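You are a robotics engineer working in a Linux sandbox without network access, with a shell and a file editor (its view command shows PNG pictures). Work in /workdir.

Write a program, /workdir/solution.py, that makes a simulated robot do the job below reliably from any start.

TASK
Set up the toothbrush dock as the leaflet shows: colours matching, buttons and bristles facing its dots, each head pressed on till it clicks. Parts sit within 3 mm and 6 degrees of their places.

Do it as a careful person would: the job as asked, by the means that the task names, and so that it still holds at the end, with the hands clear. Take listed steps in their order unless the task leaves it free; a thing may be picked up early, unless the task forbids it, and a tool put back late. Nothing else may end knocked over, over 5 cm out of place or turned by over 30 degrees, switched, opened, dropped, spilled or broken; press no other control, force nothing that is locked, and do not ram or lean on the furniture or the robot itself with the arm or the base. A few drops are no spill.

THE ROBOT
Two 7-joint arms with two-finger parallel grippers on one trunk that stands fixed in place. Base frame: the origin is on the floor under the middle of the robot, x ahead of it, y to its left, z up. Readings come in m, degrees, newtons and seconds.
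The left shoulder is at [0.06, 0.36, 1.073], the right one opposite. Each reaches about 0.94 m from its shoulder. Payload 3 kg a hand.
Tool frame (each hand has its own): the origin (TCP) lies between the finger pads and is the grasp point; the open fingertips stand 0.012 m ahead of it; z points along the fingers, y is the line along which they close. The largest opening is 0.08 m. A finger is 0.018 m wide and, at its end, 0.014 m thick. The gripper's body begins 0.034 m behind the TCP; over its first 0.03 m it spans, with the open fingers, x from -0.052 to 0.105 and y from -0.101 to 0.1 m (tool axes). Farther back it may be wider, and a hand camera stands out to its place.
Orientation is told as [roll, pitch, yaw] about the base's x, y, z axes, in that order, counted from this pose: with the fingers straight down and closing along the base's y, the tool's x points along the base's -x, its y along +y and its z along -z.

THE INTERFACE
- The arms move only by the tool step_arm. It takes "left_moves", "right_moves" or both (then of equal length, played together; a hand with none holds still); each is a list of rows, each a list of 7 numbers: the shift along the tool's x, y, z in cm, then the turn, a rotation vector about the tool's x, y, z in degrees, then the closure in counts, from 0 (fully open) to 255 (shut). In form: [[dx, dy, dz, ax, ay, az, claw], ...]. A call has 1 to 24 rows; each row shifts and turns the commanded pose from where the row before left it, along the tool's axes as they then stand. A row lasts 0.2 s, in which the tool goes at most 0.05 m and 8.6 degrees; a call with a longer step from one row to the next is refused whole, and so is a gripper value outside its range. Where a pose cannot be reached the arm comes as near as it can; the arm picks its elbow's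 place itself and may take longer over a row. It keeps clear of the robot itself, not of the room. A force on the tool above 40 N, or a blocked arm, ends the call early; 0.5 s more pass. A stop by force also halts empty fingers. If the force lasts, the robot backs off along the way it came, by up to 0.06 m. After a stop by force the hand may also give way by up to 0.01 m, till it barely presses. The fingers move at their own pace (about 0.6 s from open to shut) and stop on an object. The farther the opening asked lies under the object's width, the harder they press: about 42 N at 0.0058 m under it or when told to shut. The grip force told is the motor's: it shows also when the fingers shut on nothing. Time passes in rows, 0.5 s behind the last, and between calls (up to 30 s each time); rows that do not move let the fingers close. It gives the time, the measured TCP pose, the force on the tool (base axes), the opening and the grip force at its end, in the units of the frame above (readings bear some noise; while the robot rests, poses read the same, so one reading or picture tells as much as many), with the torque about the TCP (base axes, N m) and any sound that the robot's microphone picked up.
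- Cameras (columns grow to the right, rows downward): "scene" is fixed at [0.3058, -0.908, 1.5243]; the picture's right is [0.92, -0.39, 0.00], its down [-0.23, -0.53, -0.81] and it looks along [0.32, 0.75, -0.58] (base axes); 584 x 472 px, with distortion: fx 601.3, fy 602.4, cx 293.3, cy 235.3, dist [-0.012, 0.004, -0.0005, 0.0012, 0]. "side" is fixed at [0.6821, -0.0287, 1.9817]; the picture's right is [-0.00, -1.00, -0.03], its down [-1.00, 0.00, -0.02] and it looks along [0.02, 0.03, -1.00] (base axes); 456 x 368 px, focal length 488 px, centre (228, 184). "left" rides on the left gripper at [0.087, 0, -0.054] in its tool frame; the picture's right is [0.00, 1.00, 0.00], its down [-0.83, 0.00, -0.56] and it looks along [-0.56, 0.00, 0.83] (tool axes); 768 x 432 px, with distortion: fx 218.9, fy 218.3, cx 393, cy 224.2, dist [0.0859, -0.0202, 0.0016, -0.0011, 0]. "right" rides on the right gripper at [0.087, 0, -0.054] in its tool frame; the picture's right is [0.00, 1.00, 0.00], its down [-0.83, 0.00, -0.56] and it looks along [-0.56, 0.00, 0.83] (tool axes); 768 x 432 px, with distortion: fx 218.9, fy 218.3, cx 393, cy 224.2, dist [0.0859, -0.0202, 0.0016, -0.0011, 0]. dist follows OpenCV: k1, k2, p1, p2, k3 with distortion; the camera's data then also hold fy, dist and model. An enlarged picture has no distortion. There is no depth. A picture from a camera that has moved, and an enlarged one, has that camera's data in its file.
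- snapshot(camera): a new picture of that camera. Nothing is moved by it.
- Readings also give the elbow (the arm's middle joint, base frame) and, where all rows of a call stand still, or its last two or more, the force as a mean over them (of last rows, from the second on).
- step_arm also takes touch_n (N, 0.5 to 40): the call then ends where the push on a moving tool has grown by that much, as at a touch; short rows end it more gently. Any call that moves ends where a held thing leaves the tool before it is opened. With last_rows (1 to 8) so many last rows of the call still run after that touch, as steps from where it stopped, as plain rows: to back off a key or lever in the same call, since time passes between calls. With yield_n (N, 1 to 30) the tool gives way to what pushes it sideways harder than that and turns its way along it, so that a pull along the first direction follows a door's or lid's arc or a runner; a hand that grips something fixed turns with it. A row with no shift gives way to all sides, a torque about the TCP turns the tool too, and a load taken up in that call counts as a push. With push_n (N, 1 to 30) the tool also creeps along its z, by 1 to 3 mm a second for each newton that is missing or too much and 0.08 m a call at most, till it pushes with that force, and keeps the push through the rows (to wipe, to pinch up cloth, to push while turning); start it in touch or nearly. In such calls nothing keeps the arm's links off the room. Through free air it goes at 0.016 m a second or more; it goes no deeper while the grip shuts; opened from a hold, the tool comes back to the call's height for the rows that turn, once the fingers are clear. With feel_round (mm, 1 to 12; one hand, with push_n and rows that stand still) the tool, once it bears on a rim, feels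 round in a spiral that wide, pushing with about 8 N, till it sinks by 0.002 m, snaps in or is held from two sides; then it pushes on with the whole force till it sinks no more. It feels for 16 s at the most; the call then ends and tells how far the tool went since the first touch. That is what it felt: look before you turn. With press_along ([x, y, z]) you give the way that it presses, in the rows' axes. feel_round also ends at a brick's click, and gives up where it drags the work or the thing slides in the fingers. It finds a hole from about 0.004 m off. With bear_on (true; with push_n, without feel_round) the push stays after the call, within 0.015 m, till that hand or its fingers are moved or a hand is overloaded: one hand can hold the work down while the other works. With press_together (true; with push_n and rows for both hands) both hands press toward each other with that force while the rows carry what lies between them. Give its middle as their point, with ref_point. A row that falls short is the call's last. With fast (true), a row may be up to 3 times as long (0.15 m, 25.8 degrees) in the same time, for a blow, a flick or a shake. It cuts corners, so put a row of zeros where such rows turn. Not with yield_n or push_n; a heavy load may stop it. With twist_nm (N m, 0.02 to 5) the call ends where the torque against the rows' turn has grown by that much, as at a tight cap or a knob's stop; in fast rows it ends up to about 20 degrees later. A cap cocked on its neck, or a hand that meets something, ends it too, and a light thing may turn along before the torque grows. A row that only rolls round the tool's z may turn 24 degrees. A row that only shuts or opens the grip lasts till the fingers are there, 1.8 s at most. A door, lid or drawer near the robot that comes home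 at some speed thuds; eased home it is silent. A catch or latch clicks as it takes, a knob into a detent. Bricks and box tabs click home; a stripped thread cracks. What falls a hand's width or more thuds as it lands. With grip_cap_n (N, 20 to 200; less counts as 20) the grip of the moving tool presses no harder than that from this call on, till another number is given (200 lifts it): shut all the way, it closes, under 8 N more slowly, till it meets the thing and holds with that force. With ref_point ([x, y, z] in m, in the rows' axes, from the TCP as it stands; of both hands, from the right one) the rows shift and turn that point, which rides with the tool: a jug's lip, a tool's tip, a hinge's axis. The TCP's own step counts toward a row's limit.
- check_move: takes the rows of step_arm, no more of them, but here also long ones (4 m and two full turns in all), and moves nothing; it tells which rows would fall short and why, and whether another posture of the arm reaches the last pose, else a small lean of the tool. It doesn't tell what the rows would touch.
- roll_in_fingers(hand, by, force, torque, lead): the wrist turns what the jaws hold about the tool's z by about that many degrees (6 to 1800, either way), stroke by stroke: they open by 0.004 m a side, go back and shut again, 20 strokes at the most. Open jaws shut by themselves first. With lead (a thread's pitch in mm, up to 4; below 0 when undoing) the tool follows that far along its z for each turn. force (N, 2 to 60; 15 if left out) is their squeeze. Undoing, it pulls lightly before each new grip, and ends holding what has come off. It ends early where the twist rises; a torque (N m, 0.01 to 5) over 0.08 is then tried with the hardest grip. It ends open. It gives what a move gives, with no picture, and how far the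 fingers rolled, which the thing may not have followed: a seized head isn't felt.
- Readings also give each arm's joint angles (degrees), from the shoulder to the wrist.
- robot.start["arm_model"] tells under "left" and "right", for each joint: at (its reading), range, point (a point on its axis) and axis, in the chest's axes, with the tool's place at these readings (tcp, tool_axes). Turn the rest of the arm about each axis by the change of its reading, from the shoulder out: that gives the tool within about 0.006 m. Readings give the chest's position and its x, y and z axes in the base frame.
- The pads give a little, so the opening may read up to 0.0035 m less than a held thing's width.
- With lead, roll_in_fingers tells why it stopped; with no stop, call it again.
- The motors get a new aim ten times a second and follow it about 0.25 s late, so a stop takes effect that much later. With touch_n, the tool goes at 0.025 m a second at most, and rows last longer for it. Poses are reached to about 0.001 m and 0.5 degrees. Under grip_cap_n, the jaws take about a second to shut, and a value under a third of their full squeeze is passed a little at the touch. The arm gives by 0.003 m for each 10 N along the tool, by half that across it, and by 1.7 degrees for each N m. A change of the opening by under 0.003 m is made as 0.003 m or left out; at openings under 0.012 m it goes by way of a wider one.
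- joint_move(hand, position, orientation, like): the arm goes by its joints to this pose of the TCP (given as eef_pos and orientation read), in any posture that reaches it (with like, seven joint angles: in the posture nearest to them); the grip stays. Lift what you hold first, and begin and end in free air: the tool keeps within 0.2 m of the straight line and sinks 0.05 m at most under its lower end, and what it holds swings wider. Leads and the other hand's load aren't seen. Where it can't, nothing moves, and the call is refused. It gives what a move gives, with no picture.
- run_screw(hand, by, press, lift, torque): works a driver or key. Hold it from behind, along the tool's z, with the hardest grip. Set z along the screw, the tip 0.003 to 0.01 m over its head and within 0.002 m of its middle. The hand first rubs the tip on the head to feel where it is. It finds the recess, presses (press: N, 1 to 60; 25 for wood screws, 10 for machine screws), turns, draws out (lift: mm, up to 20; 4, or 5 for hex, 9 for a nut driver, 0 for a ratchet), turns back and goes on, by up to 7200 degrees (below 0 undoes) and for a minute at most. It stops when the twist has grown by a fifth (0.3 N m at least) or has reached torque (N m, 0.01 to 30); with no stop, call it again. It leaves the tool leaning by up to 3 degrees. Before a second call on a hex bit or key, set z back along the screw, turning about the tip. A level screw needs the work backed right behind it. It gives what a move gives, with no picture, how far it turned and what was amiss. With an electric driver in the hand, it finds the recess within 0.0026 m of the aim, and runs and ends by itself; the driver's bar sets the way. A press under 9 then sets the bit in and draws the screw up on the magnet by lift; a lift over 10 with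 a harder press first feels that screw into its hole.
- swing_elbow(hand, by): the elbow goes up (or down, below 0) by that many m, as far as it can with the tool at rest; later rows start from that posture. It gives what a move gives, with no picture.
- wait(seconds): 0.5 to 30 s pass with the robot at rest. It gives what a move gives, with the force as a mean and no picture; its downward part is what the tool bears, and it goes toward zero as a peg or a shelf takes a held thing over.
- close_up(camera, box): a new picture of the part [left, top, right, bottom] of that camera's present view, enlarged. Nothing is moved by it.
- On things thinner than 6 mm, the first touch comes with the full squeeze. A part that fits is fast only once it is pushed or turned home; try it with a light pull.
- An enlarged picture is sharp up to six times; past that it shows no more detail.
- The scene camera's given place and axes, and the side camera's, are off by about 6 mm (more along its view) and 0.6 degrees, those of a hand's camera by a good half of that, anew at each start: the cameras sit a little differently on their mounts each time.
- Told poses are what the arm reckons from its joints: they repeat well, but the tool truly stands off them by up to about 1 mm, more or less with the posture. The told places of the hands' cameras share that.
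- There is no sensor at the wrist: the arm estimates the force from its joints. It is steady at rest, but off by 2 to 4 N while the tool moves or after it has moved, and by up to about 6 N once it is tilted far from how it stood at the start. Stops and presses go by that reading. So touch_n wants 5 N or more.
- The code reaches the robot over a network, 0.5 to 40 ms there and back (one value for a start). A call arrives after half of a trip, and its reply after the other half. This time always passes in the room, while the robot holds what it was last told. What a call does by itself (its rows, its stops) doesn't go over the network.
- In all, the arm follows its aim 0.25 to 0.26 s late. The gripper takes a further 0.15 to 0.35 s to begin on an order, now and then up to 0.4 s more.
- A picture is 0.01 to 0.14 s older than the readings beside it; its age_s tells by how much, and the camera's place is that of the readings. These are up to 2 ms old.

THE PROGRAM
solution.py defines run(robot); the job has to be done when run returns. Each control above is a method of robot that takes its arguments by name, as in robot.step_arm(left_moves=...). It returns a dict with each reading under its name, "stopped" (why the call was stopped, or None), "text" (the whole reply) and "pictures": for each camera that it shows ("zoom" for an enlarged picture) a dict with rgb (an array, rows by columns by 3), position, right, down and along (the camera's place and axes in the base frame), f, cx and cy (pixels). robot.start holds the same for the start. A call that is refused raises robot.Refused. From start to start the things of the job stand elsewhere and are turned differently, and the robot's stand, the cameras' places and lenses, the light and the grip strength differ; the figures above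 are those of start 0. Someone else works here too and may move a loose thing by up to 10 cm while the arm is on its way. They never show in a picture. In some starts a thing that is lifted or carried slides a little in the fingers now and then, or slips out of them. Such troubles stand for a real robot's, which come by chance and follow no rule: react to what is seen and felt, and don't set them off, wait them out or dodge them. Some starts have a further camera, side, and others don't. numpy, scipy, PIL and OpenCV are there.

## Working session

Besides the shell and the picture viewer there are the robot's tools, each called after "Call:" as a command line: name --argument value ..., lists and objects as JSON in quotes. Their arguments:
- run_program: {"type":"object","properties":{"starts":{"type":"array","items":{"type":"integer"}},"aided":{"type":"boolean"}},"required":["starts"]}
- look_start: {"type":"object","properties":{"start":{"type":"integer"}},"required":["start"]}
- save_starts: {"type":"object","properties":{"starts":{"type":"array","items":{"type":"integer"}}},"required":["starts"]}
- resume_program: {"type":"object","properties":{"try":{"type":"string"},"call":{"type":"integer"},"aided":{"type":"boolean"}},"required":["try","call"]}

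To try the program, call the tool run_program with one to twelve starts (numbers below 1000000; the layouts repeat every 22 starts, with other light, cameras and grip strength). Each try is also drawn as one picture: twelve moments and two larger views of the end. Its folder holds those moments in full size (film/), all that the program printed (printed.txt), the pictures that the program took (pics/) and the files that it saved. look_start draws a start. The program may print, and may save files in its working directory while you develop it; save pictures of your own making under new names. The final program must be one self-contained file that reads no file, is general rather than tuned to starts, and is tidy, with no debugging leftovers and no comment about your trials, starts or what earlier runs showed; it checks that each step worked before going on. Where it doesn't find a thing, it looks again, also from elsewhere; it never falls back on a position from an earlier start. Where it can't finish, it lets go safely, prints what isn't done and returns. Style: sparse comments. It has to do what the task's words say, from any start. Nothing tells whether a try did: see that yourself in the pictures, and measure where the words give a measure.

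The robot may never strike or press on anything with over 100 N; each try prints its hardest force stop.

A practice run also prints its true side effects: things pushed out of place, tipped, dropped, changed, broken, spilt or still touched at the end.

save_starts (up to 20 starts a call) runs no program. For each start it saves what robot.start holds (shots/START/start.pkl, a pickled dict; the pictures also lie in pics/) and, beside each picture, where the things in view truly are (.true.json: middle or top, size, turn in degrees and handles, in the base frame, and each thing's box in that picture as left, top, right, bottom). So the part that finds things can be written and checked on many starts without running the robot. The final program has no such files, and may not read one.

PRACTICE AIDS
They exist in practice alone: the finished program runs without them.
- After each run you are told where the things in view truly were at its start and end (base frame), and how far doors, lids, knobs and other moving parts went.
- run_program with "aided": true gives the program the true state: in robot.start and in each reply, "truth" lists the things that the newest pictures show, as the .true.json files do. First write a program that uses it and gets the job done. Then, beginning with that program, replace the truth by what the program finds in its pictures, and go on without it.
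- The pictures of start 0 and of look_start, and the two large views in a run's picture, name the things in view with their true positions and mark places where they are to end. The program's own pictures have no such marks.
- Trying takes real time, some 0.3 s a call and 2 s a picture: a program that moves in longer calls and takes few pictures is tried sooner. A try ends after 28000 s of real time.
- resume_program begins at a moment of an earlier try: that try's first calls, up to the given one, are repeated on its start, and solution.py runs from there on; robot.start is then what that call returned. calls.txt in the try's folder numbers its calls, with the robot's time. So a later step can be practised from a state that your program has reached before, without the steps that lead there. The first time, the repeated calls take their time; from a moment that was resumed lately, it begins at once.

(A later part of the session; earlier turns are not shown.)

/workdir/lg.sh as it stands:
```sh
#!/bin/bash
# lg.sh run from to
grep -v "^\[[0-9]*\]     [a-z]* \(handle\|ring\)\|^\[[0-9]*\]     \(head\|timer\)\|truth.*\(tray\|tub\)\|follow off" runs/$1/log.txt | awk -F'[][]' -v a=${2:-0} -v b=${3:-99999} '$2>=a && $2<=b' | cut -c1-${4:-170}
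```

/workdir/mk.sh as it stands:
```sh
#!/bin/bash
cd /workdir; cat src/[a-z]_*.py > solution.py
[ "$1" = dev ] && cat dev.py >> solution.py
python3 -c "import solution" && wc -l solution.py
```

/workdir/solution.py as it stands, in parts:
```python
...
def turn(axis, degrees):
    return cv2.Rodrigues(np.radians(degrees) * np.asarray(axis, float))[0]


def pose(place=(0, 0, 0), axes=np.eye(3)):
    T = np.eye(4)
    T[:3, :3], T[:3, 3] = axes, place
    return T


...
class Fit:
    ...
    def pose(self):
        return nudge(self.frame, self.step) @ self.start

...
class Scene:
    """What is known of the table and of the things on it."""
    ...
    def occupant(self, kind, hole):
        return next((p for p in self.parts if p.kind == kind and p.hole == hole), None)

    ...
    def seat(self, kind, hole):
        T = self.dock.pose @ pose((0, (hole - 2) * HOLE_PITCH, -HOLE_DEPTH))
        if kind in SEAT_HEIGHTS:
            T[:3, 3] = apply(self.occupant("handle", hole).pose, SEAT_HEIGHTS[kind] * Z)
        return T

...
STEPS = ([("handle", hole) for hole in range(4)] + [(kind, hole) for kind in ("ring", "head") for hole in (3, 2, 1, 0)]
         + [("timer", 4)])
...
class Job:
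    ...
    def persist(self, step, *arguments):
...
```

Call:
run_program --starts '[58,110,111,112,113,114,115,116,117,118,119,127]' --aided true

```text
start 58: the program ran to its end; ended at 635 s after 371 calls; force stops 0; side effects: none; picture: runs/028_start58/film.png
truly, at the start (base frame, m): toothbrush dock middle [0.722, -0.098, 0.755], turned -46.0 degrees; blue toothbrush handle middle [0.75, 0.272, 0.82], turned -63.0 degrees; blue marker ring middle [0.655, -0.383, 0.75], turned 175.0 degrees; pink toothbrush handle middle [0.669, 0.16, 0.82], turned -128.0 degrees; pink marker ring middle [0.754, -0.529, 0.744], turned 74.0 degrees; green toothbrush handle middle [0.753, 0.162, 0.82], turned -78.0 degrees; green marker ring middle [0.687, -0.296, 0.75], turned -96.0 degrees; orange toothbrush handle middle [0.665, 0.27, 0.82], turned -38.0 degrees; orange marker ring middle [0.647, -0.448, 0.75], turned 146.0 degrees; sand timer middle [0.837, 0.22, 0.791], turned -88.0 degrees; brush head middle [0.805, -0.307, 0.792], turned -116.0 degrees; brush head middle [0.8, -0.356, 0.792], turned -81.0 degrees; brush head middle [0.795, -0.404, 0.792], turned -61.0 degrees; brush head middle [0.79, -0.45, 0.792], turned -106.0 degrees; handle tray middle [0.752, 0.217, 0.753], turned -88.0 degrees; brush head tray middle [0.74, -0.373, 0.753], turned -96.0 degrees
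truly, at the end (base frame, m): toothbrush dock middle [0.699, -0.053, 0.755], turned 60.0 degrees; blue toothbrush handle middle [0.646, -0.134, 0.822], turned 59.0 degrees; blue marker ring middle [0.646, -0.134, 0.87], turned -154.0 degrees; pink toothbrush handle middle [0.67, -0.092, 0.822], turned 59.0 degrees; pink marker ring middle [0.67, -0.093, 0.87], turned 144.0 degrees; green toothbrush handle middle [0.694, -0.051, 0.822], turned 59.0 degrees; green marker ring middle [0.695, -0.051, 0.87], turned -75.0 degrees; orange toothbrush handle middle [0.718, -0.009, 0.822], turned 60.0 degrees; orange marker ring middle [0.718, -0.009, 0.87], turned -176.0 degrees; sand timer middle [0.742, 0.033, 0.793], turned -139.0 degrees; brush head middle [0.719, -0.01, 0.917], turned 60.0 degrees; brush head middle [0.696, -0.052, 0.918], turned 60.0 degrees; brush head middle [0.672, -0.093, 0.917], turned 61.0 degrees; brush head middle [0.648, -0.135, 0.919], turned 61.0 degrees; brush head tray middle [0.74, -0.373, 0.753], turned -96.0 degrees
The dock is set up.
calls 371 pics 70 real 716 cpu 45 elbows (0.361, 4) (-0.375, 30)

start 110: the program ran to its end; ended at 694 s after 395 calls; force stops 0; side effects: none; picture: runs/028_start110/film.png
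truly, at the start (base frame, m): toothbrush dock middle [0.784, 0.011, 0.755], turned -137.0 degrees; blue toothbrush handle middle [0.793, 0.383, 0.82], turned -77.0 degrees; blue marker ring middle [0.724, -0.294, 0.75], turned 139.0 degrees; pink toothbrush handle middle [0.688, 0.292, 0.82], turned -142.0 degrees; pink marker ring middle [0.747, -0.434, 0.744], turned 116.0 degrees; green toothbrush handle middle [0.771, 0.275, 0.82], turned -92.0 degrees; green marker ring middle [0.705, -0.218, 0.75], turned -90.0 degrees; orange toothbrush handle middle [0.71, 0.4, 0.82], turned -52.0 degrees; orange marker ring middle [0.65, -0.355, 0.75], turned -144.0 degrees; sand timer middle [0.865, 0.312, 0.791], turned -102.0 degrees; brush head middle [0.823, -0.217, 0.792], turned -110.0 degrees; brush head middle [0.823, -0.266, 0.792], turned -75.0 degrees; brush head middle [0.824, -0.315, 0.792], turned -55.0 degrees; brush head middle [0.823, -0.362, 0.792], turned -100.0 degrees; handle tray middle [0.782, 0.329, 0.753], turned -102.0 degrees; brush head tray middle [0.765, -0.29, 0.753], turned -90.0 degrees
truly, at the end (base frame, m): toothbrush dock middle [0.68, 0.02, 0.755], turned 90.0 degrees; blue toothbrush handle middle [0.673, -0.076, 0.822], turned 90.0 degrees; blue marker ring middle [0.673, -0.075, 0.87], turned -170.0 degrees; pink toothbrush handle middle [0.673, -0.028, 0.822], turned 89.0 degrees; pink marker ring middle [0.673, -0.028, 0.87], turned 142.0 degrees; green toothbrush handle middle [0.674, 0.02, 0.822], turned 89.0 degrees; green marker ring middle [0.673, 0.02, 0.87], turned -66.0 degrees; orange toothbrush handle middle [0.674, 0.068, 0.822], turned 90.0 degrees; orange marker ring middle [0.674, 0.068, 0.87], turned -105.0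 degrees; sand timer middle [0.674, 0.116, 0.793], turned -132.0 degrees; brush head middle [0.676, 0.068, 0.917], turned 90.0 degrees; brush head middle [0.676, 0.02, 0.918], turned 90.0 degrees; brush head middle [0.675, -0.028, 0.918], turned 90.0 degrees; brush head middle [0.675, -0.076, 0.918], turned 90.0 degrees
Trouble: the blue handle slipped out.
The dock is set up.
calls 395 pics 77 real 791 cpu 59 elbows (0.359, 382) (-0.373, 35)

start 111: the program ran to its end; ended at 627 s after 360 calls; force stops 0; side effects: none; picture: runs/028_start111/film.png
truly, at the start (base frame, m): toothbrush dock middle [0.697, -0.126, 0.755], turned 16.0 degrees; blue toothbrush handle middle [0.74, 0.194, 0.82], turned -67.0 degrees; blue marker ring middle [0.71, -0.481, 0.75], turned 109.0 degrees; pink toothbrush handle middle [0.65, 0.088, 0.82], turned -132.0 degrees; pink marker ring middle [0.706, -0.363, 0.75], turned -172.0 degrees; green toothbrush handle middle [0.735, 0.084, 0.82], turned -82.0 degrees; green marker ring middle [0.656, -0.312, 0.75], turned -90.0 degrees; orange toothbrush handle middle [0.655, 0.198, 0.82], turned -42.0 degrees; orange marker ring middle [0.717, -0.42, 0.75], turned 117.0 degrees; sand timer middle [0.822, 0.135, 0.791], turned -92.0 degrees; brush head middle [0.775, -0.312, 0.792], turned -110.0 degrees; brush head middle [0.774, -0.361, 0.792], turned -75.0 degrees; brush head middle [0.774, -0.409, 0.792], turned -55.0 degrees; brush head middle [0.774, -0.456, 0.792], turned -100.0 degrees; handle tray middle [0.737, 0.139, 0.753], turned -92.0 degrees; brush head tray middle [0.716, -0.384, 0.753], turned -90.0 degrees
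truly, at the end (base frame, m): toothbrush dock middle [0.668, -0.115, 0.755], turned 45.0 degrees; blue toothbrush handle middle [0.595, -0.178, 0.822], turned 45.0 degrees; blue marker ring middle [0.594, -0.178, 0.87], turned 113.0 degrees; pink toothbrush handle middle [0.629, -0.144, 0.822], turned 45.0 degrees; pink marker ring middle [0.63, -0.145, 0.87], turned -146.0 degrees; green toothbrush handle middle [0.663, -0.111, 0.822], turned 44.0 degrees; green marker ring middle [0.663, -0.111, 0.87], turned -76.0 degrees; orange toothbrush handle middle [0.697, -0.077, 0.822], turned 44.0 degrees; orange marker ring middle [0.697, -0.077, 0.87], turned 135.0 degrees; sand timer middle [0.731, -0.043, 0.793], turned -158.0 degrees; brush head middle [0.698, -0.079, 0.918], turned 46.0 degrees; brush head middle [0.664, -0.112, 0.917], turned 46.0 degrees; brush head middle [0.631, -0.146, 0.918], turned 45.0 degrees; brush head middle [0.597, -0.18, 0.917], turned 45.0 degrees; brush head tray middle [0.716, -0.384, 0.753], turned -90.0 degrees
The dock is set up.
calls 360 pics 70 real 718 cpu 58 elbows (0.358, 4) (-0.382, 29)

start 112: the program ran to its end; ended at 641 s after 371 calls; force stops 0; side effects: none; picture: runs/028_start112/film.png
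truly, at the start (base frame, m): toothbrush dock middle [0.756, -0.027, 0.755], turned -53.0 degrees; blue toothbrush handle middle [0.773, 0.374, 0.82], turned -82.0 degrees; blue marker ring middle [0.772, -0.29, 0.75], turned 131.0 degrees; pink toothbrush handle middle [0.659, 0.294, 0.82], turned -147.0 degrees; pink marker ring middle [0.749, -0.43, 0.744], turned -136.0 degrees; green toothbrush handle middle [0.74, 0.269, 0.82], turned -97.0 degrees; green marker ring middle [0.705, -0.218, 0.75], turned -90.0 degrees; orange toothbrush handle middle [0.691, 0.399, 0.82], turned -57.0 degrees; orange marker ring middle [0.645, -0.337, 0.75], turned -81.0 degrees; sand timer middle [0.837, 0.296, 0.791], turned -107.0 degrees; brush head middle [0.823, -0.218, 0.792], turned -110.0 degrees; brush head middle [0.823, -0.267, 0.792], turned -75.0 degrees; brush head middle [0.823, -0.315, 0.792], turned -55.0 degrees; brush head middle [0.823, -0.362, 0.792], turned -100.0 degrees; handle tray middle [0.756, 0.321, 0.753], turned -107.0 degrees
truly, at the end (base frame, m): toothbrush dock middle [0.679, 0.02, 0.755], turned 90.0 degrees; blue toothbrush handle middle [0.672, -0.076, 0.822], turned 90.0 degrees; blue marker ring middle [0.672, -0.076, 0.87], turned 95.0 degrees; pink toothbrush handle middle [0.672, -0.028, 0.822], turned 89.0 degrees; pink marker ring middle [0.671, -0.028, 0.87], turned -107.0 degrees; green toothbrush handle middle [0.673, 0.02, 0.822], turned 88.0 degrees; green marker ring middle [0.673, 0.021, 0.87], turned -70.0 degrees; orange toothbrush handle middle [0.673, 0.068, 0.822], turned 89.0 degrees; orange marker ring middle [0.673, 0.068, 0.87], turned -52.0 degrees; sand timer middle [0.672, 0.116, 0.793], turned -138.0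 degrees; brush head middle [0.674, 0.068, 0.917], turned 90.0 degrees; brush head middle [0.674, 0.02, 0.919], turned 90.0 degrees; brush head middle [0.674, -0.028, 0.918], turned 90.0 degrees; brush head middle [0.674, -0.076, 0.917], turned 90.0 degrees
The dock is set up.
calls 371 pics 70 real 712 cpu 47 elbows (0.362, 5) (-0.393, 35)

start 113: the program ran to its end; ended at 645 s after 370 calls; force stops 0; side effects: none; picture: runs/028_start113/film.png
truly, at the start (base frame, m): toothbrush dock middle [0.683, 0.009, 0.755], turned -134.0 degrees; blue toothbrush handle middle [0.703, 0.39, 0.82], turned -50.0 degrees; blue marker ring middle [0.698, -0.3, 0.75], turned 118.0 degrees; pink toothbrush handle middle [0.649, 0.262, 0.82], turned -115.0 degrees; pink marker ring middle [0.704, -0.365, 0.75], turned 11.0 degrees; green toothbrush handle middle [0.731, 0.284, 0.82], turned -65.0 degrees; green marker ring middle [0.64, -0.208, 0.75], turned -91.0 degrees; orange toothbrush handle middle [0.621, 0.369, 0.82], turned -25.0 degrees; orange marker ring middle [0.647, -0.433, 0.744], turned -93.0 degrees; sand timer middle [0.8, 0.359, 0.791], turned -75.0 degrees; brush head middle [0.758, -0.21, 0.792], turned -111.0 degrees; brush head middle [0.757, -0.259, 0.792], turned -76.0 degrees; brush head middle [0.757, -0.308, 0.792], turned -56.0 degrees; brush head middle [0.755, -0.354, 0.792], turned -101.0 degrees; handle tray middle [0.717, 0.337, 0.753], turned -75.0 degrees
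truly, at the end (base frame, m): toothbrush dock middle [0.64, 0.02, 0.755], turned 90.0 degrees; blue toothbrush handle middle [0.634, -0.077, 0.822], turned 90.0 degrees; blue marker ring middle [0.634, -0.077, 0.87], turned 139.0 degrees; pink toothbrush handle middle [0.634, -0.028, 0.822], turned 89.0 degrees; pink marker ring middle [0.633, -0.028, 0.87], turned 40.0 degrees; green toothbrush handle middle [0.634, 0.02, 0.822], turned 88.0 degrees; green marker ring middle [0.634, 0.02, 0.87], turned -73.0 degrees; orange toothbrush handle middle [0.634, 0.068, 0.822], turned 89.0 degrees; orange marker ring middle [0.634, 0.068, 0.87], turned -52.0 degrees; sand timer middle [0.634, 0.116, 0.793], turned -105.0 degrees; brush head middle [0.636, 0.068, 0.917], turned 90.0 degrees; brush head middle [0.636, 0.02, 0.918], turned 90.0 degrees; brush head middle [0.635, -0.028, 0.917], turned 91.0 degrees; brush head middle [0.636, -0.076, 0.918], turned 91.0 degrees; handle tray middle [0.717, 0.337, 0.753], turned -75.0 degrees; brush head tray middle [0.698, -0.281, 0.753], turned -91.0 degrees
The dock is set up.
calls 370 pics 70 real 728 cpu 50 elbows (0.391, 353) (-0.417, 35)

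start 114: the program ran to its end; ended at 717 s after 404 calls; force stops 0; side effects: none; picture: runs/028_start114/film.png
truly, at the start (base frame, m): toothbrush dock middle [0.734, -0.036, 0.755], turned -111.0 degrees; blue toothbrush handle middle [0.752, 0.31, 0.82], turned -55.0 degrees; blue marker ring middle [0.749, -0.423, 0.75], turned -143.0 degrees; pink toothbrush handle middle [0.689, 0.187, 0.82], turned -120.0 degrees; pink marker ring middle [0.655, -0.393, 0.75], turned -106.0 degrees; green toothbrush handle middle [0.772, 0.202, 0.82], turned -70.0 degrees; green marker ring middle [0.686, -0.272, 0.75], turned -88.0 degrees; orange toothbrush handle middle [0.669, 0.295, 0.82], turned -30.0 degrees; orange marker ring middle [0.729, -0.329, 0.75], turned -84.0 degrees; sand timer middle [0.846, 0.272, 0.791], turned -80.0 degrees; brush head middle [0.804, -0.267, 0.792], turned -108.0 degrees; brush head middle [0.806, -0.316, 0.792], turned -73.0 degrees; brush head middle [0.808, -0.364, 0.792], turned -53.0 degrees; brush head middle [0.81, -0.411, 0.792], turned -98.0 degrees; handle tray middle [0.762, 0.256, 0.753], turned -80.0 degrees; brush head tray middle [0.749, -0.342, 0.753], turned -88.0 degrees
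truly, at the end (base frame, m): toothbrush dock middle [0.66, -0.03, 0.755], turned 90.0 degrees; blue toothbrush handle middle [0.654, -0.127, 0.822], turned 90.0 degrees; blue marker ring middle [0.654, -0.127, 0.87], turned -103.0 degrees; pink toothbrush handle middle [0.654, -0.078, 0.822], turned 90.0 degrees; pink marker ring middle [0.654, -0.078, 0.87], turned -76.0 degrees; green toothbrush handle middle [0.654, -0.031, 0.822], turned 88.0 degrees; green marker ring middle [0.654, -0.031, 0.87], turned -68.0 degrees; orange toothbrush handle middle [0.654, 0.017, 0.822], turned 89.0 degrees; orange marker ring middle [0.655, 0.017, 0.87], turned -22.0 degrees; sand timer middle [0.654, 0.066, 0.793], turned -110.0 degrees; brush head middle [0.656, 0.017, 0.918], turned 90.0 degrees; brush head middle [0.656, -0.031, 0.918], turned 90.0 degrees; brush head middle [0.656, -0.078, 0.918], turned 90.0 degrees; brush head middle [0.656, -0.126, 0.917], turned 90.0 degrees
Trouble: the dock slipped out.
The dock is set up.
calls 404 pics 78 real 797 cpu 63 elbows (0.359, 6) (-0.405, 34)

start 115: the program ran to its end; ended at 689 s after 402 calls; force stops 0; side effects: none; picture: runs/028_start115/film.png
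truly, at the start (base frame, m): toothbrush dock middle [0.782, 0.06, 0.755], turned -162.0 degrees; blue toothbrush handle middle [0.773, 0.385, 0.82], turned -71.0 degrees; blue marker ring middle [0.649, -0.315, 0.75], turned 9.0 degrees; pink toothbrush handle middle [0.677, 0.284, 0.82], turned -136.0 degrees; pink marker ring middle [0.64, -0.253, 0.75], turned -168.0 degrees; green toothbrush handle middle [0.762, 0.276, 0.82], turned -86.0 degrees; green marker ring middle [0.671, -0.165, 0.75], turned -90.0 degrees; orange toothbrush handle middle [0.688, 0.394, 0.82], turned -46.0 degrees; orange marker ring middle [0.739, -0.274, 0.75], turned 27.0 degrees; sand timer middle [0.852, 0.322, 0.791], turned -96.0 degrees; brush head middle [0.79, -0.164, 0.792], turned -110.0 degrees; brush head middle [0.79, -0.214, 0.792], turned -75.0 degrees; brush head middle [0.79, -0.262, 0.792], turned -55.0 degrees; brush head middle [0.789, -0.309, 0.792], turned -100.0 degrees; brush head tray middle [0.731, -0.237, 0.753], turned -90.0 degrees; handle tray middle [0.767, 0.33, 0.753], turned -96.0 degrees
truly, at the end (base frame, m): toothbrush dock middle [0.67, 0.041, 0.755], turned 90.0 degrees; blue toothbrush handle middle [0.664, -0.055, 0.822], turned 91.0 degrees; blue marker ring middle [0.664, -0.055, 0.87], turned 27.0 degrees; pink toothbrush handle middle [0.664, -0.007, 0.822], turned 90.0 degrees; pink marker ring middle [0.663, -0.007, 0.87], turned -157.0 degrees; green toothbrush handle middle [0.663, 0.041, 0.822], turned 89.0 degrees; green marker ring middle [0.663, 0.041, 0.87], turned -90.0 degrees; orange toothbrush handle middle [0.663, 0.089, 0.822], turned 89.0 degrees; orange marker ring middle [0.663, 0.089, 0.87], turned 67.0 degrees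; sand timer middle [0.663, 0.138, 0.793], turned -126.0 degrees; brush head middle [0.665, 0.089, 0.917], turned 90.0 degrees; brush head middle [0.665, 0.041, 0.917], turned 90.0 degrees; brush head middle [0.665, -0.007, 0.917], turned 90.0 degrees; brush head middle [0.666, -0.055, 0.917], turned 89.0 degrees
The dock is set up.
calls 402 pics 78 real 770 cpu 52 elbows (0.393, 124) (-0.387, 31)

start 116: the program ran to its end; ended at 631 s after 372 calls; force stops 0; side effects: none; picture: runs/028_start116/film.png
truly, at the start (base frame, m): toothbrush dock middle [0.737, 0.02, 0.755], turned -33.0 degrees; blue toothbrush handle middle [0.752, 0.377, 0.82], turned -79.0 degrees; blue marker ring middle [0.628, -0.323, 0.75], turned -13.0 degrees; pink toothbrush handle middle [0.643, 0.291, 0.82], turned -144.0 degrees; pink marker ring middle [0.653, -0.425, 0.744], turned -148.0 degrees; green toothbrush handle middle [0.726, 0.27, 0.82], turned -94.0 degrees; green marker ring middle [0.655, -0.218, 0.75], turned -90.0 degrees; orange toothbrush handle middle [0.669, 0.397, 0.82], turned -54.0 degrees; orange marker ring middle [0.692, -0.332, 0.75], turned -117.0 degrees; sand timer middle [0.821, 0.304, 0.791], turned -104.0 degrees; brush head middle [0.773, -0.218, 0.792], turned -110.0 degrees; brush head middle [0.773, -0.267, 0.792], turned -75.0 degrees; brush head middle [0.773, -0.315, 0.792], turned -55.0 degrees; brush head middle [0.773, -0.362, 0.792], turned -100.0 degrees; brush head tray middle [0.715, -0.29, 0.753], turned -90.0 degrees; handle tray middle [0.739, 0.324, 0.753], turned -104.0 degrees
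truly, at the end (base frame, m): toothbrush dock middle [0.671, 0.03, 0.755], turned 90.0 degrees; blue toothbrush handle middle [0.664, -0.066, 0.822], turned 90.0 degrees; blue marker ring middle [0.664, -0.066, 0.87], turned 6.0 degrees; pink toothbrush handle middle [0.664, -0.018, 0.822], turned 88.0 degrees; pink marker ring middle [0.664, -0.018, 0.87], turned -108.0 degrees; green toothbrush handle middle [0.665, 0.03, 0.822], turned 89.0 degrees; green marker ring middle [0.665, 0.03, 0.87], turned -70.0 degrees; orange toothbrush handle middle [0.665, 0.079, 0.822], turned 90.0 degrees; orange marker ring middle [0.665, 0.078, 0.87], turned -87.0 degrees; sand timer middle [0.665, 0.126, 0.793], turned -134.0 degrees; brush head middle [0.667, 0.079, 0.917], turned 90.0 degrees; brush head middle [0.667, 0.03, 0.918], turned 90.0 degrees; brush head middle [0.666, -0.018, 0.918], turned 90.0 degrees; brush head middle [0.666, -0.066, 0.917], turned 90.0 degrees; brush head tray middle [0.715, -0.29, 0.753], turned -90.0 degrees; handle tray middle [0.739, 0.324, 0.753], turned -104.0 degrees
The dock is set up.
calls 372 pics 71 real 729 cpu 43 elbows (0.365, 354) (-0.387, 35)

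start 117: the program ran to its end; ended at 779 s after 423 calls; force stops 0; side effects: none; picture: runs/028_start117/film.png
truly, at the start (base frame, m): toothbrush dock middle [0.676, 0.007, 0.755], turned -27.0 degrees; blue toothbrush handle middle [0.744, 0.298, 0.82], turned -67.0 degrees; blue marker ring middle [0.724, -0.471, 0.744], turned 86.0 degrees; pink toothbrush handle middle [0.656, 0.191, 0.82], turned -132.0 degrees; pink marker ring middle [0.713, -0.358, 0.75], turned 12.0 degrees; green toothbrush handle middle [0.741, 0.188, 0.82], turned -82.0 degrees; green marker ring middle [0.655, -0.268, 0.75], turned -90.0 degrees; orange toothbrush handle middle [0.659, 0.301, 0.82], turned -42.0 degrees; orange marker ring middle [0.621, -0.322, 0.75], turned 178.0 degrees; sand timer middle [0.828, 0.24, 0.791], turned -92.0 degrees; brush head middle [0.773, -0.268, 0.792], turned -110.0 degrees; brush head middle [0.773, -0.317, 0.792], turned -75.0 degrees; brush head middle [0.773, -0.365, 0.792], turned -55.0 degrees; brush head middle [0.773, -0.412, 0.792], turned -100.0 degrees; clothes airer middle [0.5, 0.95, 0.649], turned -90.0 degrees
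truly, at the end (base frame, m): toothbrush dock middle [0.63, -0.039, 0.755], turned 90.0 degrees; blue toothbrush handle middle [0.623, -0.135, 0.822], turned 90.0 degrees; blue marker ring middle [0.623, -0.136, 0.87], turned 115.0 degrees; pink toothbrush handle middle [0.623, -0.087, 0.822], turned 89.0 degrees; pink marker ring middle [0.624, -0.087, 0.87], turned 21.0 degrees; green toothbrush handle middle [0.623, -0.039, 0.822], turned 89.0 degrees; green marker ring middle [0.623, -0.039, 0.87], turned -72.0 degrees; orange toothbrush handle middle [0.624, 0.009, 0.822], turned 90.0 degrees; orange marker ring middle [0.623, 0.009, 0.87], turned -148.0 degrees; sand timer middle [0.624, 0.057, 0.793], turned -121.0 degrees; brush head middle [0.625, 0.009, 0.917], turned 90.0 degrees; brush head middle [0.625, -0.087, 0.917], turned 90.0 degrees; brush head middle [0.626, -0.135, 0.917], turned 91.0 degrees; brush head middle [0.625, -0.039, 0.917], turned 90.0 degrees; brush head tray middle [0.715, -0.34, 0.753], turned -90.0 degrees
Trouble: the pink ring was not gripped.
The dock is set up.
calls 423 pics 81 real 855 cpu 71 elbows (0.381, 7) (-0.397, 38)

start 118: the program ran to its end; ended at 607 s after 363 calls; force stops 0; side effects: none; picture: runs/028_start118/film.png
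truly, at the start (base frame, m): toothbrush dock middle [0.7, -0.049, 0.755], turned 126.0 degrees; blue toothbrush handle middle [0.727, 0.349, 0.82], turned -67.0 degrees; blue marker ring middle [0.707, -0.476, 0.744], turned 72.0 degrees; pink toothbrush handle middle [0.638, 0.242, 0.82], turned -132.0 degrees; pink marker ring middle [0.596, -0.309, 0.75], turned -58.0 degrees; green toothbrush handle middle [0.723, 0.239, 0.82], turned -82.0 degrees; green marker ring middle [0.655, -0.268, 0.75], turned -90.0 degrees; orange toothbrush handle middle [0.642, 0.352, 0.82], turned -42.0 degrees; orange marker ring middle [0.721, -0.429, 0.75], turned -131.0 degrees; sand timer middle [0.81, 0.291, 0.791], turned -92.0 degrees; brush head middle [0.773, -0.268, 0.792], turned -110.0 degrees; brush head middle [0.773, -0.317, 0.792], turned -75.0 degrees; brush head middle [0.773, -0.365, 0.792], turned -55.0 degrees; brush head middle [0.773, -0.412, 0.792], turned -100.0 degrees; handle tray middle [0.725, 0.294, 0.753], turned -92.0 degrees; brush head tray middle [0.715, -0.34, 0.753], turned -90.0 degrees
truly, at the end (base frame, m): toothbrush dock middle [0.65, 0.01, 0.755], turned 90.0 degrees; blue toothbrush handle middle [0.643, -0.086, 0.822], turned 89.0 degrees; blue marker ring middle [0.643, -0.086, 0.87], turned 109.0 degrees; pink toothbrush handle middle [0.644, -0.038, 0.822], turned 89.0 degrees; pink marker ring middle [0.644, -0.039, 0.87], turned -8.0 degrees; green toothbrush handle middle [0.644, 0.01, 0.822], turned 88.0 degrees; green marker ring middle [0.644, 0.009, 0.87], turned -73.0 degrees; orange toothbrush handle middle [0.644, 0.058, 0.822], turned 90.0 degrees; orange marker ring middle [0.644, 0.057, 0.87], turned -90.0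 degrees; sand timer middle [0.644, 0.105, 0.793], turned -121.0 degrees; brush head middle [0.646, 0.058, 0.917], turned 90.0 degrees; brush head middle [0.645, 0.01, 0.917], turned 90.0 degrees; brush head middle [0.646, -0.038, 0.917], turned 90.0 degrees; brush head middle [0.645, -0.086, 0.918], turned 90.0 degrees; brush head tray middle [0.715, -0.34, 0.753], turned -90.0 degrees; handle tray middle [0.725, 0.294, 0.753], turned -92.0 degrees
The dock is set up.
calls 363 pics 70 real 701 cpu 49 elbows (0.358, 4) (-0.391, 30)

start 119: the program ran to its end; ended at 704 s after 399 calls; force stops 0; side effects: none; picture: runs/028_start119/film.png
truly, at the start (base frame, m): toothbrush dock middle [0.733, -0.098, 0.755], turned 12.0 degrees; blue toothbrush handle middle [0.75, 0.214, 0.82], turned -86.0 degrees; blue marker ring middle [0.616, -0.465, 0.75], turned 120.0 degrees; pink toothbrush handle middle [0.631, 0.142, 0.82], turned -151.0 degrees; pink marker ring middle [0.678, -0.475, 0.75], turned -47.0 degrees; green toothbrush handle middle [0.71, 0.111, 0.82], turned -101.0 degrees; green marker ring middle [0.601, -0.308, 0.75], turned -90.0 degrees; orange toothbrush handle middle [0.67, 0.244, 0.82], turned -61.0 degrees; orange marker ring middle [0.642, -0.386, 0.75], turned -43.0 degrees; sand timer middle [0.809, 0.132, 0.791], turned -111.0 degrees; brush head middle [0.72, -0.308, 0.792], turned -110.0 degrees; brush head middle [0.719, -0.358, 0.792], turned -75.0 degrees; brush head middle [0.719, -0.406, 0.792], turned -55.0 degrees; brush head middle [0.719, -0.453, 0.792], turned -100.0 degrees; handle tray middle [0.73, 0.162, 0.753], turned -111.0 degrees; brush head tray middle [0.661, -0.381, 0.753], turned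 -90.0 degrees
truly, at the end (base frame, m): toothbrush dock middle [0.61, -0.091, 0.755], turned 90.0 degrees; blue toothbrush handle middle [0.603, -0.187, 0.822], turned 90.0 degrees; blue marker ring middle [0.602, -0.187, 0.87], turned 150.0 degrees; pink toothbrush handle middle [0.603, -0.139, 0.822], turned 88.0 degrees; pink marker ring middle [0.603, -0.14, 0.87], turned -20.0 degrees; green toothbrush handle middle [0.603, -0.091, 0.822], turned 88.0 degrees; green marker ring middle [0.603, -0.091, 0.87], turned -69.0 degrees; orange toothbrush handle middle [0.604, -0.043, 0.822], turned 89.0 degrees; orange marker ring middle [0.603, -0.044, 0.87], turned -13.0 degrees; sand timer middle [0.605, 0.004, 0.793], turned -131.0 degrees; brush head middle [0.605, -0.043, 0.918], turned 89.0 degrees; brush head middle [0.605, -0.091, 0.918], turned 90.0 degrees; brush head middle [0.605, -0.139, 0.917], turned 89.0 degrees; brush head middle [0.605, -0.187, 0.917], turned 89.0 degrees; brush head tray middle [0.661, -0.38, 0.753], turned -90.0 degrees
Trouble: the blue handle slipped out.
The dock is set up.
calls 399 pics 77 real 803 cpu 63 elbows (0.359, 4) (-0.377, 30)

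start 127: the program ran to its end; ended at 639 s after 369 calls; force stops 0; side effects: none; picture: runs/028_start127/film.png
truly, at the start (base frame, m): toothbrush dock middle [0.68, -0.132, 0.755], turned 108.0 degrees; blue toothbrush handle middle [0.786, 0.197, 0.82], turned -62.0 degrees; blue marker ring middle [0.717, -0.41, 0.75], turned 31.0 degrees; pink toothbrush handle middle [0.708, 0.082, 0.82], turned -127.0 degrees; pink marker ring middle [0.736, -0.49, 0.75], turned 141.0 degrees; green toothbrush handle middle [0.793, 0.087, 0.82], turned -77.0 degrees; green marker ring middle [0.68, -0.373, 0.75], turned -88.0 degrees; orange toothbrush handle middle [0.701, 0.191, 0.82], turned -37.0 degrees; orange marker ring middle [0.651, -0.538, 0.75], turned 35.0 degrees; sand timer middle [0.874, 0.147, 0.791], turned -87.0 degrees; brush head middle [0.798, -0.367, 0.792], turned -108.0 degrees; brush head middle [0.8, -0.417, 0.792], turned -73.0 degrees; brush head middle [0.802, -0.465, 0.792], turned -53.0 degrees; brush head middle [0.804, -0.512, 0.792], turned -98.0 degrees; handle tray middle [0.789, 0.142, 0.753], turned -87.0 degrees
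truly, at the end (base frame, m): toothbrush dock middle [0.687, -0.114, 0.755], turned 45.0 degrees; blue toothbrush handle middle [0.614, -0.177, 0.822], turned 44.0 degrees; blue marker ring middle [0.614, -0.177, 0.87], turned 56.0 degrees; pink toothbrush handle middle [0.648, -0.143, 0.822], turned 46.0 degrees; pink marker ring middle [0.648, -0.143, 0.87], turned 175.0 degrees; green toothbrush handle middle [0.682, -0.109, 0.822], turned 45.0 degrees; green marker ring middle [0.682, -0.109, 0.87], turned -63.0 degrees; orange toothbrush handle middle [0.716, -0.076, 0.822], turned 45.0 degrees; orange marker ring middle [0.716, -0.076, 0.87], turned 120.0 degrees; sand timer middle [0.75, -0.041, 0.793], turned -161.0 degrees; brush head middle [0.717, -0.077, 0.918], turned 45.0 degrees; brush head middle [0.683, -0.11, 0.917], turned 45.0 degrees; brush head middle [0.649, -0.145, 0.917], turned 45.0 degrees; brush head middle [0.616, -0.178, 0.917], turned 45.0 degrees
The dock is set up.
calls 369 pics 71 real 727 cpu 48 elbows (0.351, 4) (-0.388, 63)
```

```bash
cd /workdir && grep -n "TROUBLE" runs/028_start117/log.txt; n=$(grep -m1 TROUBLE runs/028_start117/log.txt | sed 's/\[\([0-9]*\).*/\1/'); ./lg.sh 028_start117 $((n-14)) $((n+65)) 170; echo; grep "INSTALL\|None" runs/028_start115/log.txt | grep -v "^\[[0-9]*\]     " | cut -c1-100; cat stage.py
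```

```text
195:[201] TROUBLE the pink ring was not gripped
[187]   lower [-0.2 -0.5  0.4] 0.1 F [-1.4 -1.1  0.6]
[188]       truth green marker ring [0.624, -0.039, 0.883] h -161.0 tilt 0 foot 0.879
[188]   in hand green ring 0.94/0.97 0.94/0.97 w 19.6 change [ 0.1  0.  -0. ] [ 0. -0.  0.]
[188]   seat 0.92/0.99 moved [-0.2 -0.1  0. ] foot off [-0.2 -0.1 13. ] 0.1
[190]   lower [-0.2  0.4  0. ] 0.3 F [-1.4 -0.9  1. ]
[191]   grip 31 -> 31.5
[193]       truth green marker ring [0.624, -0.039, 0.87] h -162.0 tilt 0 foot 0.866
[193]   seat 0.78/1.00 moved [-0.1 -0.1  0. ] foot off  
[193]   VERIFY green ring 0.91/1.00 0.29/0.61 [-0.1  0.4  0. ] yaw 0.0 tilt 0.0 2
[193] INSTALL ring 1 clock None
[193]   choose pink ring right cost 3.1 open 31 tilt 12 in-part 180 take h20 put h50  2.6s
[195]   grip 31 -> 31.5
[196]   locate pink ring 1.00/1.00 [712.4, -358.2, 745.8] h180.0 t0.1 moved [ 1.   0.5 -0. ] 0.1 True
[196]   choose pink ring right cost 2.7 open 31 tilt 12 in-part 180 take h20 put h50  1.1s
[198]   lower [0.3 0.6 0.5] 0.2 F [-1.2  1.5  0.4]
[199]   lower [0.3 0.1 0.5] 0.3 F [-1.6  0.2  0.1]
[200]   grip 0 -> 0.0
[201]   grip 31 -> 31.1
[201] TROUBLE the pink ring was not gripped
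[205]   grip 80 -> 79.8
[208]       truth pink marker ring [0.671, -0.428, 0.75] h -80.0 tilt 0 foot 0.746
[215]   grip 80 -> 79.4
[222] SURVEY table 0.7398 front 0.514 dock [623.6, -39.3, 769.8] h-0.4 t0.0 fixtures 2 [[-1.48, -0.14, -2.5, -0.29, -0.12, 0.31], [2.71, -1.15, 4.84, -0.08, 0.04, 0.38]]
[222] INSTALL ring 1 clock None
[222]   choose pink ring right cost 4.2 open 31 tilt 0 in-part 180 take h-60 put h-50  1.5s
[224]   grip 31 -> 31.5
[225]   locate pink ring 0.96/1.00 [671.2, -428.5, 745.9] h-180.0 t0.0 moved [ 1.5 -0.1  0. ] 0.1 True
[225]   choose pink ring right cost 4.2 open 31 tilt 0 in-part 180 take h-60 put h-50  1.4s
[227]   lower [-0.4  0.6 -0. ] 0.3 F [-2.2  0.1  0.3]
[228]   lower [-0.1 -0.6 -0.2] 0.4 F [-1.9  0.4 -0.9]
[229]   grip 0 -> 19.2
[232]       truth pink marker ring [0.623, -0.086, 0.927] h -70.0 tilt 0 foot 0.923
[232]   in hand pink ring 0.97/0.98 0.97/0.98 w 19.2 change [-0.3  0.1 -0. ] [ 0.  -0.1 -0. ]
[232]   seat 0.86/1.00 moved [0.1 0.4 0. ] foot off [-0.4  0.7 56.4] 0.2
[234]   lower [-0.1  0.5  0.5] 0.3 F [-2.2  1.7  1. ]
[235]       truth pink marker ring [0.623, -0.086, 0.883] h -70.0 tilt 0 foot 0.879
[235]   in hand pink ring 0.90/1.00 0.91/1.00 w 19.2 change [-0.1 -0.   0. ] [-0.  0. -0.]
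[235]   seat 0.93/1.00 moved [ 0.2 -0.2  0. ] foot off [-0.1  1.  13.3] 0.3
[237]   lower [-0.3 -0.4 -0.1] 0.4 F [-1.6  1.3  2.1]
[238]   grip 31 -> 31.1
[240]       truth pink marker ring [0.623, -0.087, 0.87] h -70.0 tilt 0 foot 0.866
[240]   seat 0.95/1.00 moved [ 0.1  0.1 -0. ] foot off  
[240]   VERIFY pink ring 0.93/1.00 0.35/0.61 [-0.3  0.   0. ] yaw 0.0 tilt 0.0 1
[240] INSTALL ring 0 clock None
[240]   choose blue ring None  1.9s
[240]   choose blue ring right cost 5.7 open 31 tilt 12 in-part 180 take h100 put h130 ['head'] 1.1s
[240]   choose head right cost 1.0 open 25 tilt 0 in-part 180 take h-18 put h-20  0.3s
[242]   grip 25 -> 25.2
[243]   locate head 0.90/0.84 0.89/0.98 [775.0, -411.9, 748.3] h169.8 t0.3 moved [ 2.3  2.8 -0. ] 7.6 True
[243]   choose head right cost 1.6 open 25 tilt 12 in-part -180 take h-10 put h0  0.4s
[245]   lower [-0.1 -0.5  0. ] 0.4 F [-1.9 -0.2  0.2]
[246]   lower [0.6 0.5 0.1] 0.4 F [-0.5 -0.6  0.3]
[247]   grip 0 -> 11.5
[250]       truth brush head [0.621, -0.341, 0.818] h -180.0 tilt 0 foot 0.775
[250]   in hand head 0.90/0.83 0.95/0.99 w 11.5 change [-0.5 -0.  -0.2] [0.2 0.3 0.8]
[252]   lower [0.1 0.5 0.8] 0.5 F [-1.  -0.8  3.5]
[253]   grip 26 -> 25.5
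[255]       truth brush head [0.623, -0.342, 0.789] h -179.0 tilt 0 foot 0.746
[255]   locate head 0.89/0.79 0.82/0.93 [624.5, -341.5, 745.9] h-178.9 t0.2 moved [0.5 0.8 0. ] 1.1 True
[255]   choose blue ring right cost 5.2 open 31 tilt 12 in-part 180 take h100 put h130  1.4s
[258]   grip 31 -> 30.4
[259]   locate blue ring 0.97/1.00 [723.2, -471.3, 739.9] h180.0 t0.1 moved [ 1.   0.7 -0. ] 0.0 True
[259]   choose blue ring right cost 4.8 open 31 tilt 12 in-part 180 take h100 put h130  1.3s
[261]   lower [-0.5 -0.6  0.5] 0.4 F [-2.5 -0.5  0.5]
[262]   lower [ 0.1 -0.1  0.2] 0.4 F [-2.2  0.8  1.3]
[263]   grip 0 -> 19.9
[266]       truth blue marker ring [0.623, -0.134, 0.928] h 26.0 tilt 0 foot 0.924
[266]   in hand blue ring 0.97/0.95 0.97/0.95 w 19.9 change [-0.2  0.  -0. ] [-0.  0. -0.]
[266]   seat 0.86/0.89 moved [ 0.5 -0.3  0. ] foot off [-1.1  0.8 57.6] 0.4

[57] INSTALL handle 0 clock None
[82] INSTALL handle 1 clock None
[115] INSTALL handle 2 clock None
[151] INSTALL handle 3 clock None
[175] INSTALL ring 3 clock None
[197] INSTALL ring 2 clock None
[215] INSTALL ring 1 clock None
[233] INSTALL ring 0 clock None
[251] INSTALL head 3 clock None
[281] INSTALL head 2 clock None
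[313] INSTALL head 1 clock None
[344] INSTALL head 0 clock None
[376] INSTALL timer 4 clock None

# ---- practice only: lay a part gently on its side, forget where, then go on with the job
import copy
def lay(job, part, rng):
    global grasps
    sc, keep = job.scene, grasps
    for attempt in range(2):
        for roll in rng.permutation([90, 180, 270] if part.kind == 'head' else range(0, 360, 40)):
            R = turn(Y, 90) @ turn(Z, roll); laid = copy.copy(part); laid.pose = pose((0, 0, 0), R); laid.pose = raised(laid.pose, -laid.points[:, 2].min())
            G = [g for g in keep(laid, 0) if g.hand[2, 2] < -0.45]
            grasps = lambda p, f: G
            try: choice = job.pick(part, list(lying_places(sc, job.arms, part, R)))
            finally: grasps = keep
            if choice: break
        if choice or attempt: break
        job.set_aside(part)
    if not choice: return print('no way to lay', part)
    job.put_down(choice.arm, [choice.goal])
    space = Space(sc, [part]); tree = cKDTree(space.points[space.points[:, 2] > sc.table + 0.007][:, :2]); goals = []
    tray = sc.trays[0 if part.kind == 'head' else 1][:2, 3]
    for _ in range(3000):
        T = pose((*(tray + rng.normal(size=2) * .08), 0), turn(Z, rng.uniform(0, 360)) @ part.pose[:3, :3]) @ pose(-part.shape.middle); pts = apply(T, part.shape.cloud)
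        T = raised(T, sc.floor(pts.mean(0)) - pts[:, 2].min())
        if pts[:, 0].min() > sc.front + .03 and tree.query(pts[:, :2])[0].min() > 0.008: goals.append(T)
        if len(goals) >= 8: break
    if rng.uniform() < .7: job.shift(part, goals)
    log('STAGED', part, fm(part.pose), np.round(part.middle, 3)); print('laid', part, np.round(part.middle, 3))
    part.pose, part.not_at, part.front_known = None, [], part.kind != 'handle'
    job.survey()
_inst = Job.install
def install(self, kind, hole):
    sc = self.scene; rng = STATE.setdefault('rng', np.random.default_rng(int(self.arms[0].lens['f'] * 1e3)))
    todo = STATE.setdefault('todo', {('handle', int(rng.integers(4))), ('head', 0), ('timer', 4)})
    if (kind, hole) in todo:
        todo.remove((kind, hole))
        if kind == 'head': lay(self, [p for p in sc.parts if p.kind == 'head' and p.hole is None][0], rng)
        elif kind == 'timer': lay(self, sc.parts[-1], rng)
        else: _inst(self, kind, hole); lay(self, sc.occupant(kind, hole), rng)
    if not sc.occupant(kind, hole): _inst(self, kind, hole)
Job.install = install
```

```bash
cd /workdir && sed -n 192,198p runs/027_start58/calls.txt | cut -c1-150; cat > resume58.py <<'E'

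_rp = Scene.read_parts
def read_parts(self, *a):
    if not self.occupant('handle', 0):
        for kind, hole in STEPS[:6]:
            p = [p for p in self.parts if p.kind == kind and p.colour == self.colours[hole]][0]
            p.pose, p.hole, p.front_known = self.seat(kind, hole), hole, True
    _rp(self, *a)
Scene.read_parts = read_parts
_rd = Scene.read_dock
def read_dock(self, views):
    _rd(self, views)
    if not self.occupant('handle', 0):
        for kind, hole in STEPS[:6]:
            p = [p for p in self.parts if p.kind == kind and p.colour == self.colours[hole]][0]
            p.pose, p.hole, p.front_known = self.seat(kind, hole), hole, True
Scene.read_dock = read_dock
def work(self):
    sc = self.scene; sc.dock.pose = pose((.6942, -.0494, .7704), turn(Z, -30.5)); sc.colours = ['blue', 'pink', 'green', 'orange']
    for a, m in zip(self.arms, [[-2.23, -4.62, 12.65, -0.03, 0.17, 0.21], [-1.17, -1.92, 2.67, -0.39, -0.05, 0.24]]):
        a.mount = np.array(m) / [1e3, 1e3, 1e3, 1, 1, 1]; a.table = .7404
    self.persist(self.survey)
    for kind, hole in STEPS[6:8]: self.persist(self.install, kind, hole)
Job.work = work
E
./mk.sh dev; cat resume58.py >> solution.py
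```

```text
192 365.4 s step_arm
193 366.3 s step_arm
194 367.0 s step_arm
195 367.0 s close_up
196 372.5 s step_arm
197 373.6 s step_arm
198 374.5 s step_arm
1710 solution.py
```

Call:
resume_program --try "027_start58" --call 195 --aided true

```text
start 58: the program ran to its end; ended at 485 s after 62 calls; force stops 0; side effects: none; picture: runs/029_start58/film.png
truly, at the start (base frame, m): toothbrush dock middle [0.722, -0.098, 0.755], turned -46.0 degrees; blue toothbrush handle middle [0.75, 0.272, 0.82], turned -63.0 degrees; blue marker ring middle [0.655, -0.383, 0.75], turned 175.0 degrees; pink toothbrush handle middle [0.669, 0.16, 0.82], turned -128.0 degrees; pink marker ring middle [0.754, -0.529, 0.744], turned 74.0 degrees; green toothbrush handle middle [0.753, 0.162, 0.82], turned -78.0 degrees; green marker ring middle [0.687, -0.296, 0.75], turned -96.0 degrees; orange toothbrush handle middle [0.665, 0.27, 0.82], turned -38.0 degrees; orange marker ring middle [0.647, -0.448, 0.75], turned 146.0 degrees; sand timer middle [0.837, 0.22, 0.791], turned -88.0 degrees; brush head middle [0.805, -0.307, 0.792], turned -116.0 degrees; brush head middle [0.8, -0.356, 0.792], turned -81.0 degrees; brush head middle [0.795, -0.404, 0.792], turned -61.0 degrees; brush head middle [0.79, -0.45, 0.792], turned -106.0 degrees; handle tray middle [0.752, 0.217, 0.753], turned -88.0 degrees; brush head tray middle [0.74, -0.373, 0.753], turned -96.0 degrees
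truly, at the end (base frame, m): toothbrush dock middle [0.699, -0.053, 0.755], turned 60.0 degrees; blue toothbrush handle middle [0.645, -0.132, 0.822], turned 59.0 degrees; blue marker ring middle [0.645, -0.132, 0.87], turned -170.0 degrees; pink toothbrush handle middle [0.67, -0.091, 0.822], turned 58.0 degrees; pink marker ring middle [0.67, -0.091, 0.87], turned 120.0 degrees; green toothbrush handle middle [0.694, -0.05, 0.822], turned 58.0 degrees; green marker ring middle [0.694, -0.05, 0.87], turned -117.0 degrees; orange toothbrush handle middle [0.718, -0.009, 0.822], turned 60.0 degrees; orange marker ring middle [0.718, -0.009, 0.87], turned -175.0 degrees; sand timer middle [0.837, 0.22, 0.791], turned -88.0 degrees; brush head middle [0.805, -0.307, 0.792], turned -116.0 degrees; brush head middle [0.8, -0.356, 0.792], turned -81.0 degrees; brush head middle [0.795, -0.404, 0.792], turned -61.0 degrees; brush head middle [0.79, -0.45, 0.792], turned -106.0 degrees; brush head tray middle [0.74, -0.373, 0.753], turned -96.0 degrees
Not done: head at hole 4, head at hole 3, head at hole 2, head at hole 1, timer at hole 5.
calls 62 pics 16 real 132 cpu 19 elbows (0.364, 8) (-0.349, 8)
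```

```bash
cd /workdir && ./mk.sh dev
```

```text
1710 solution.py
```

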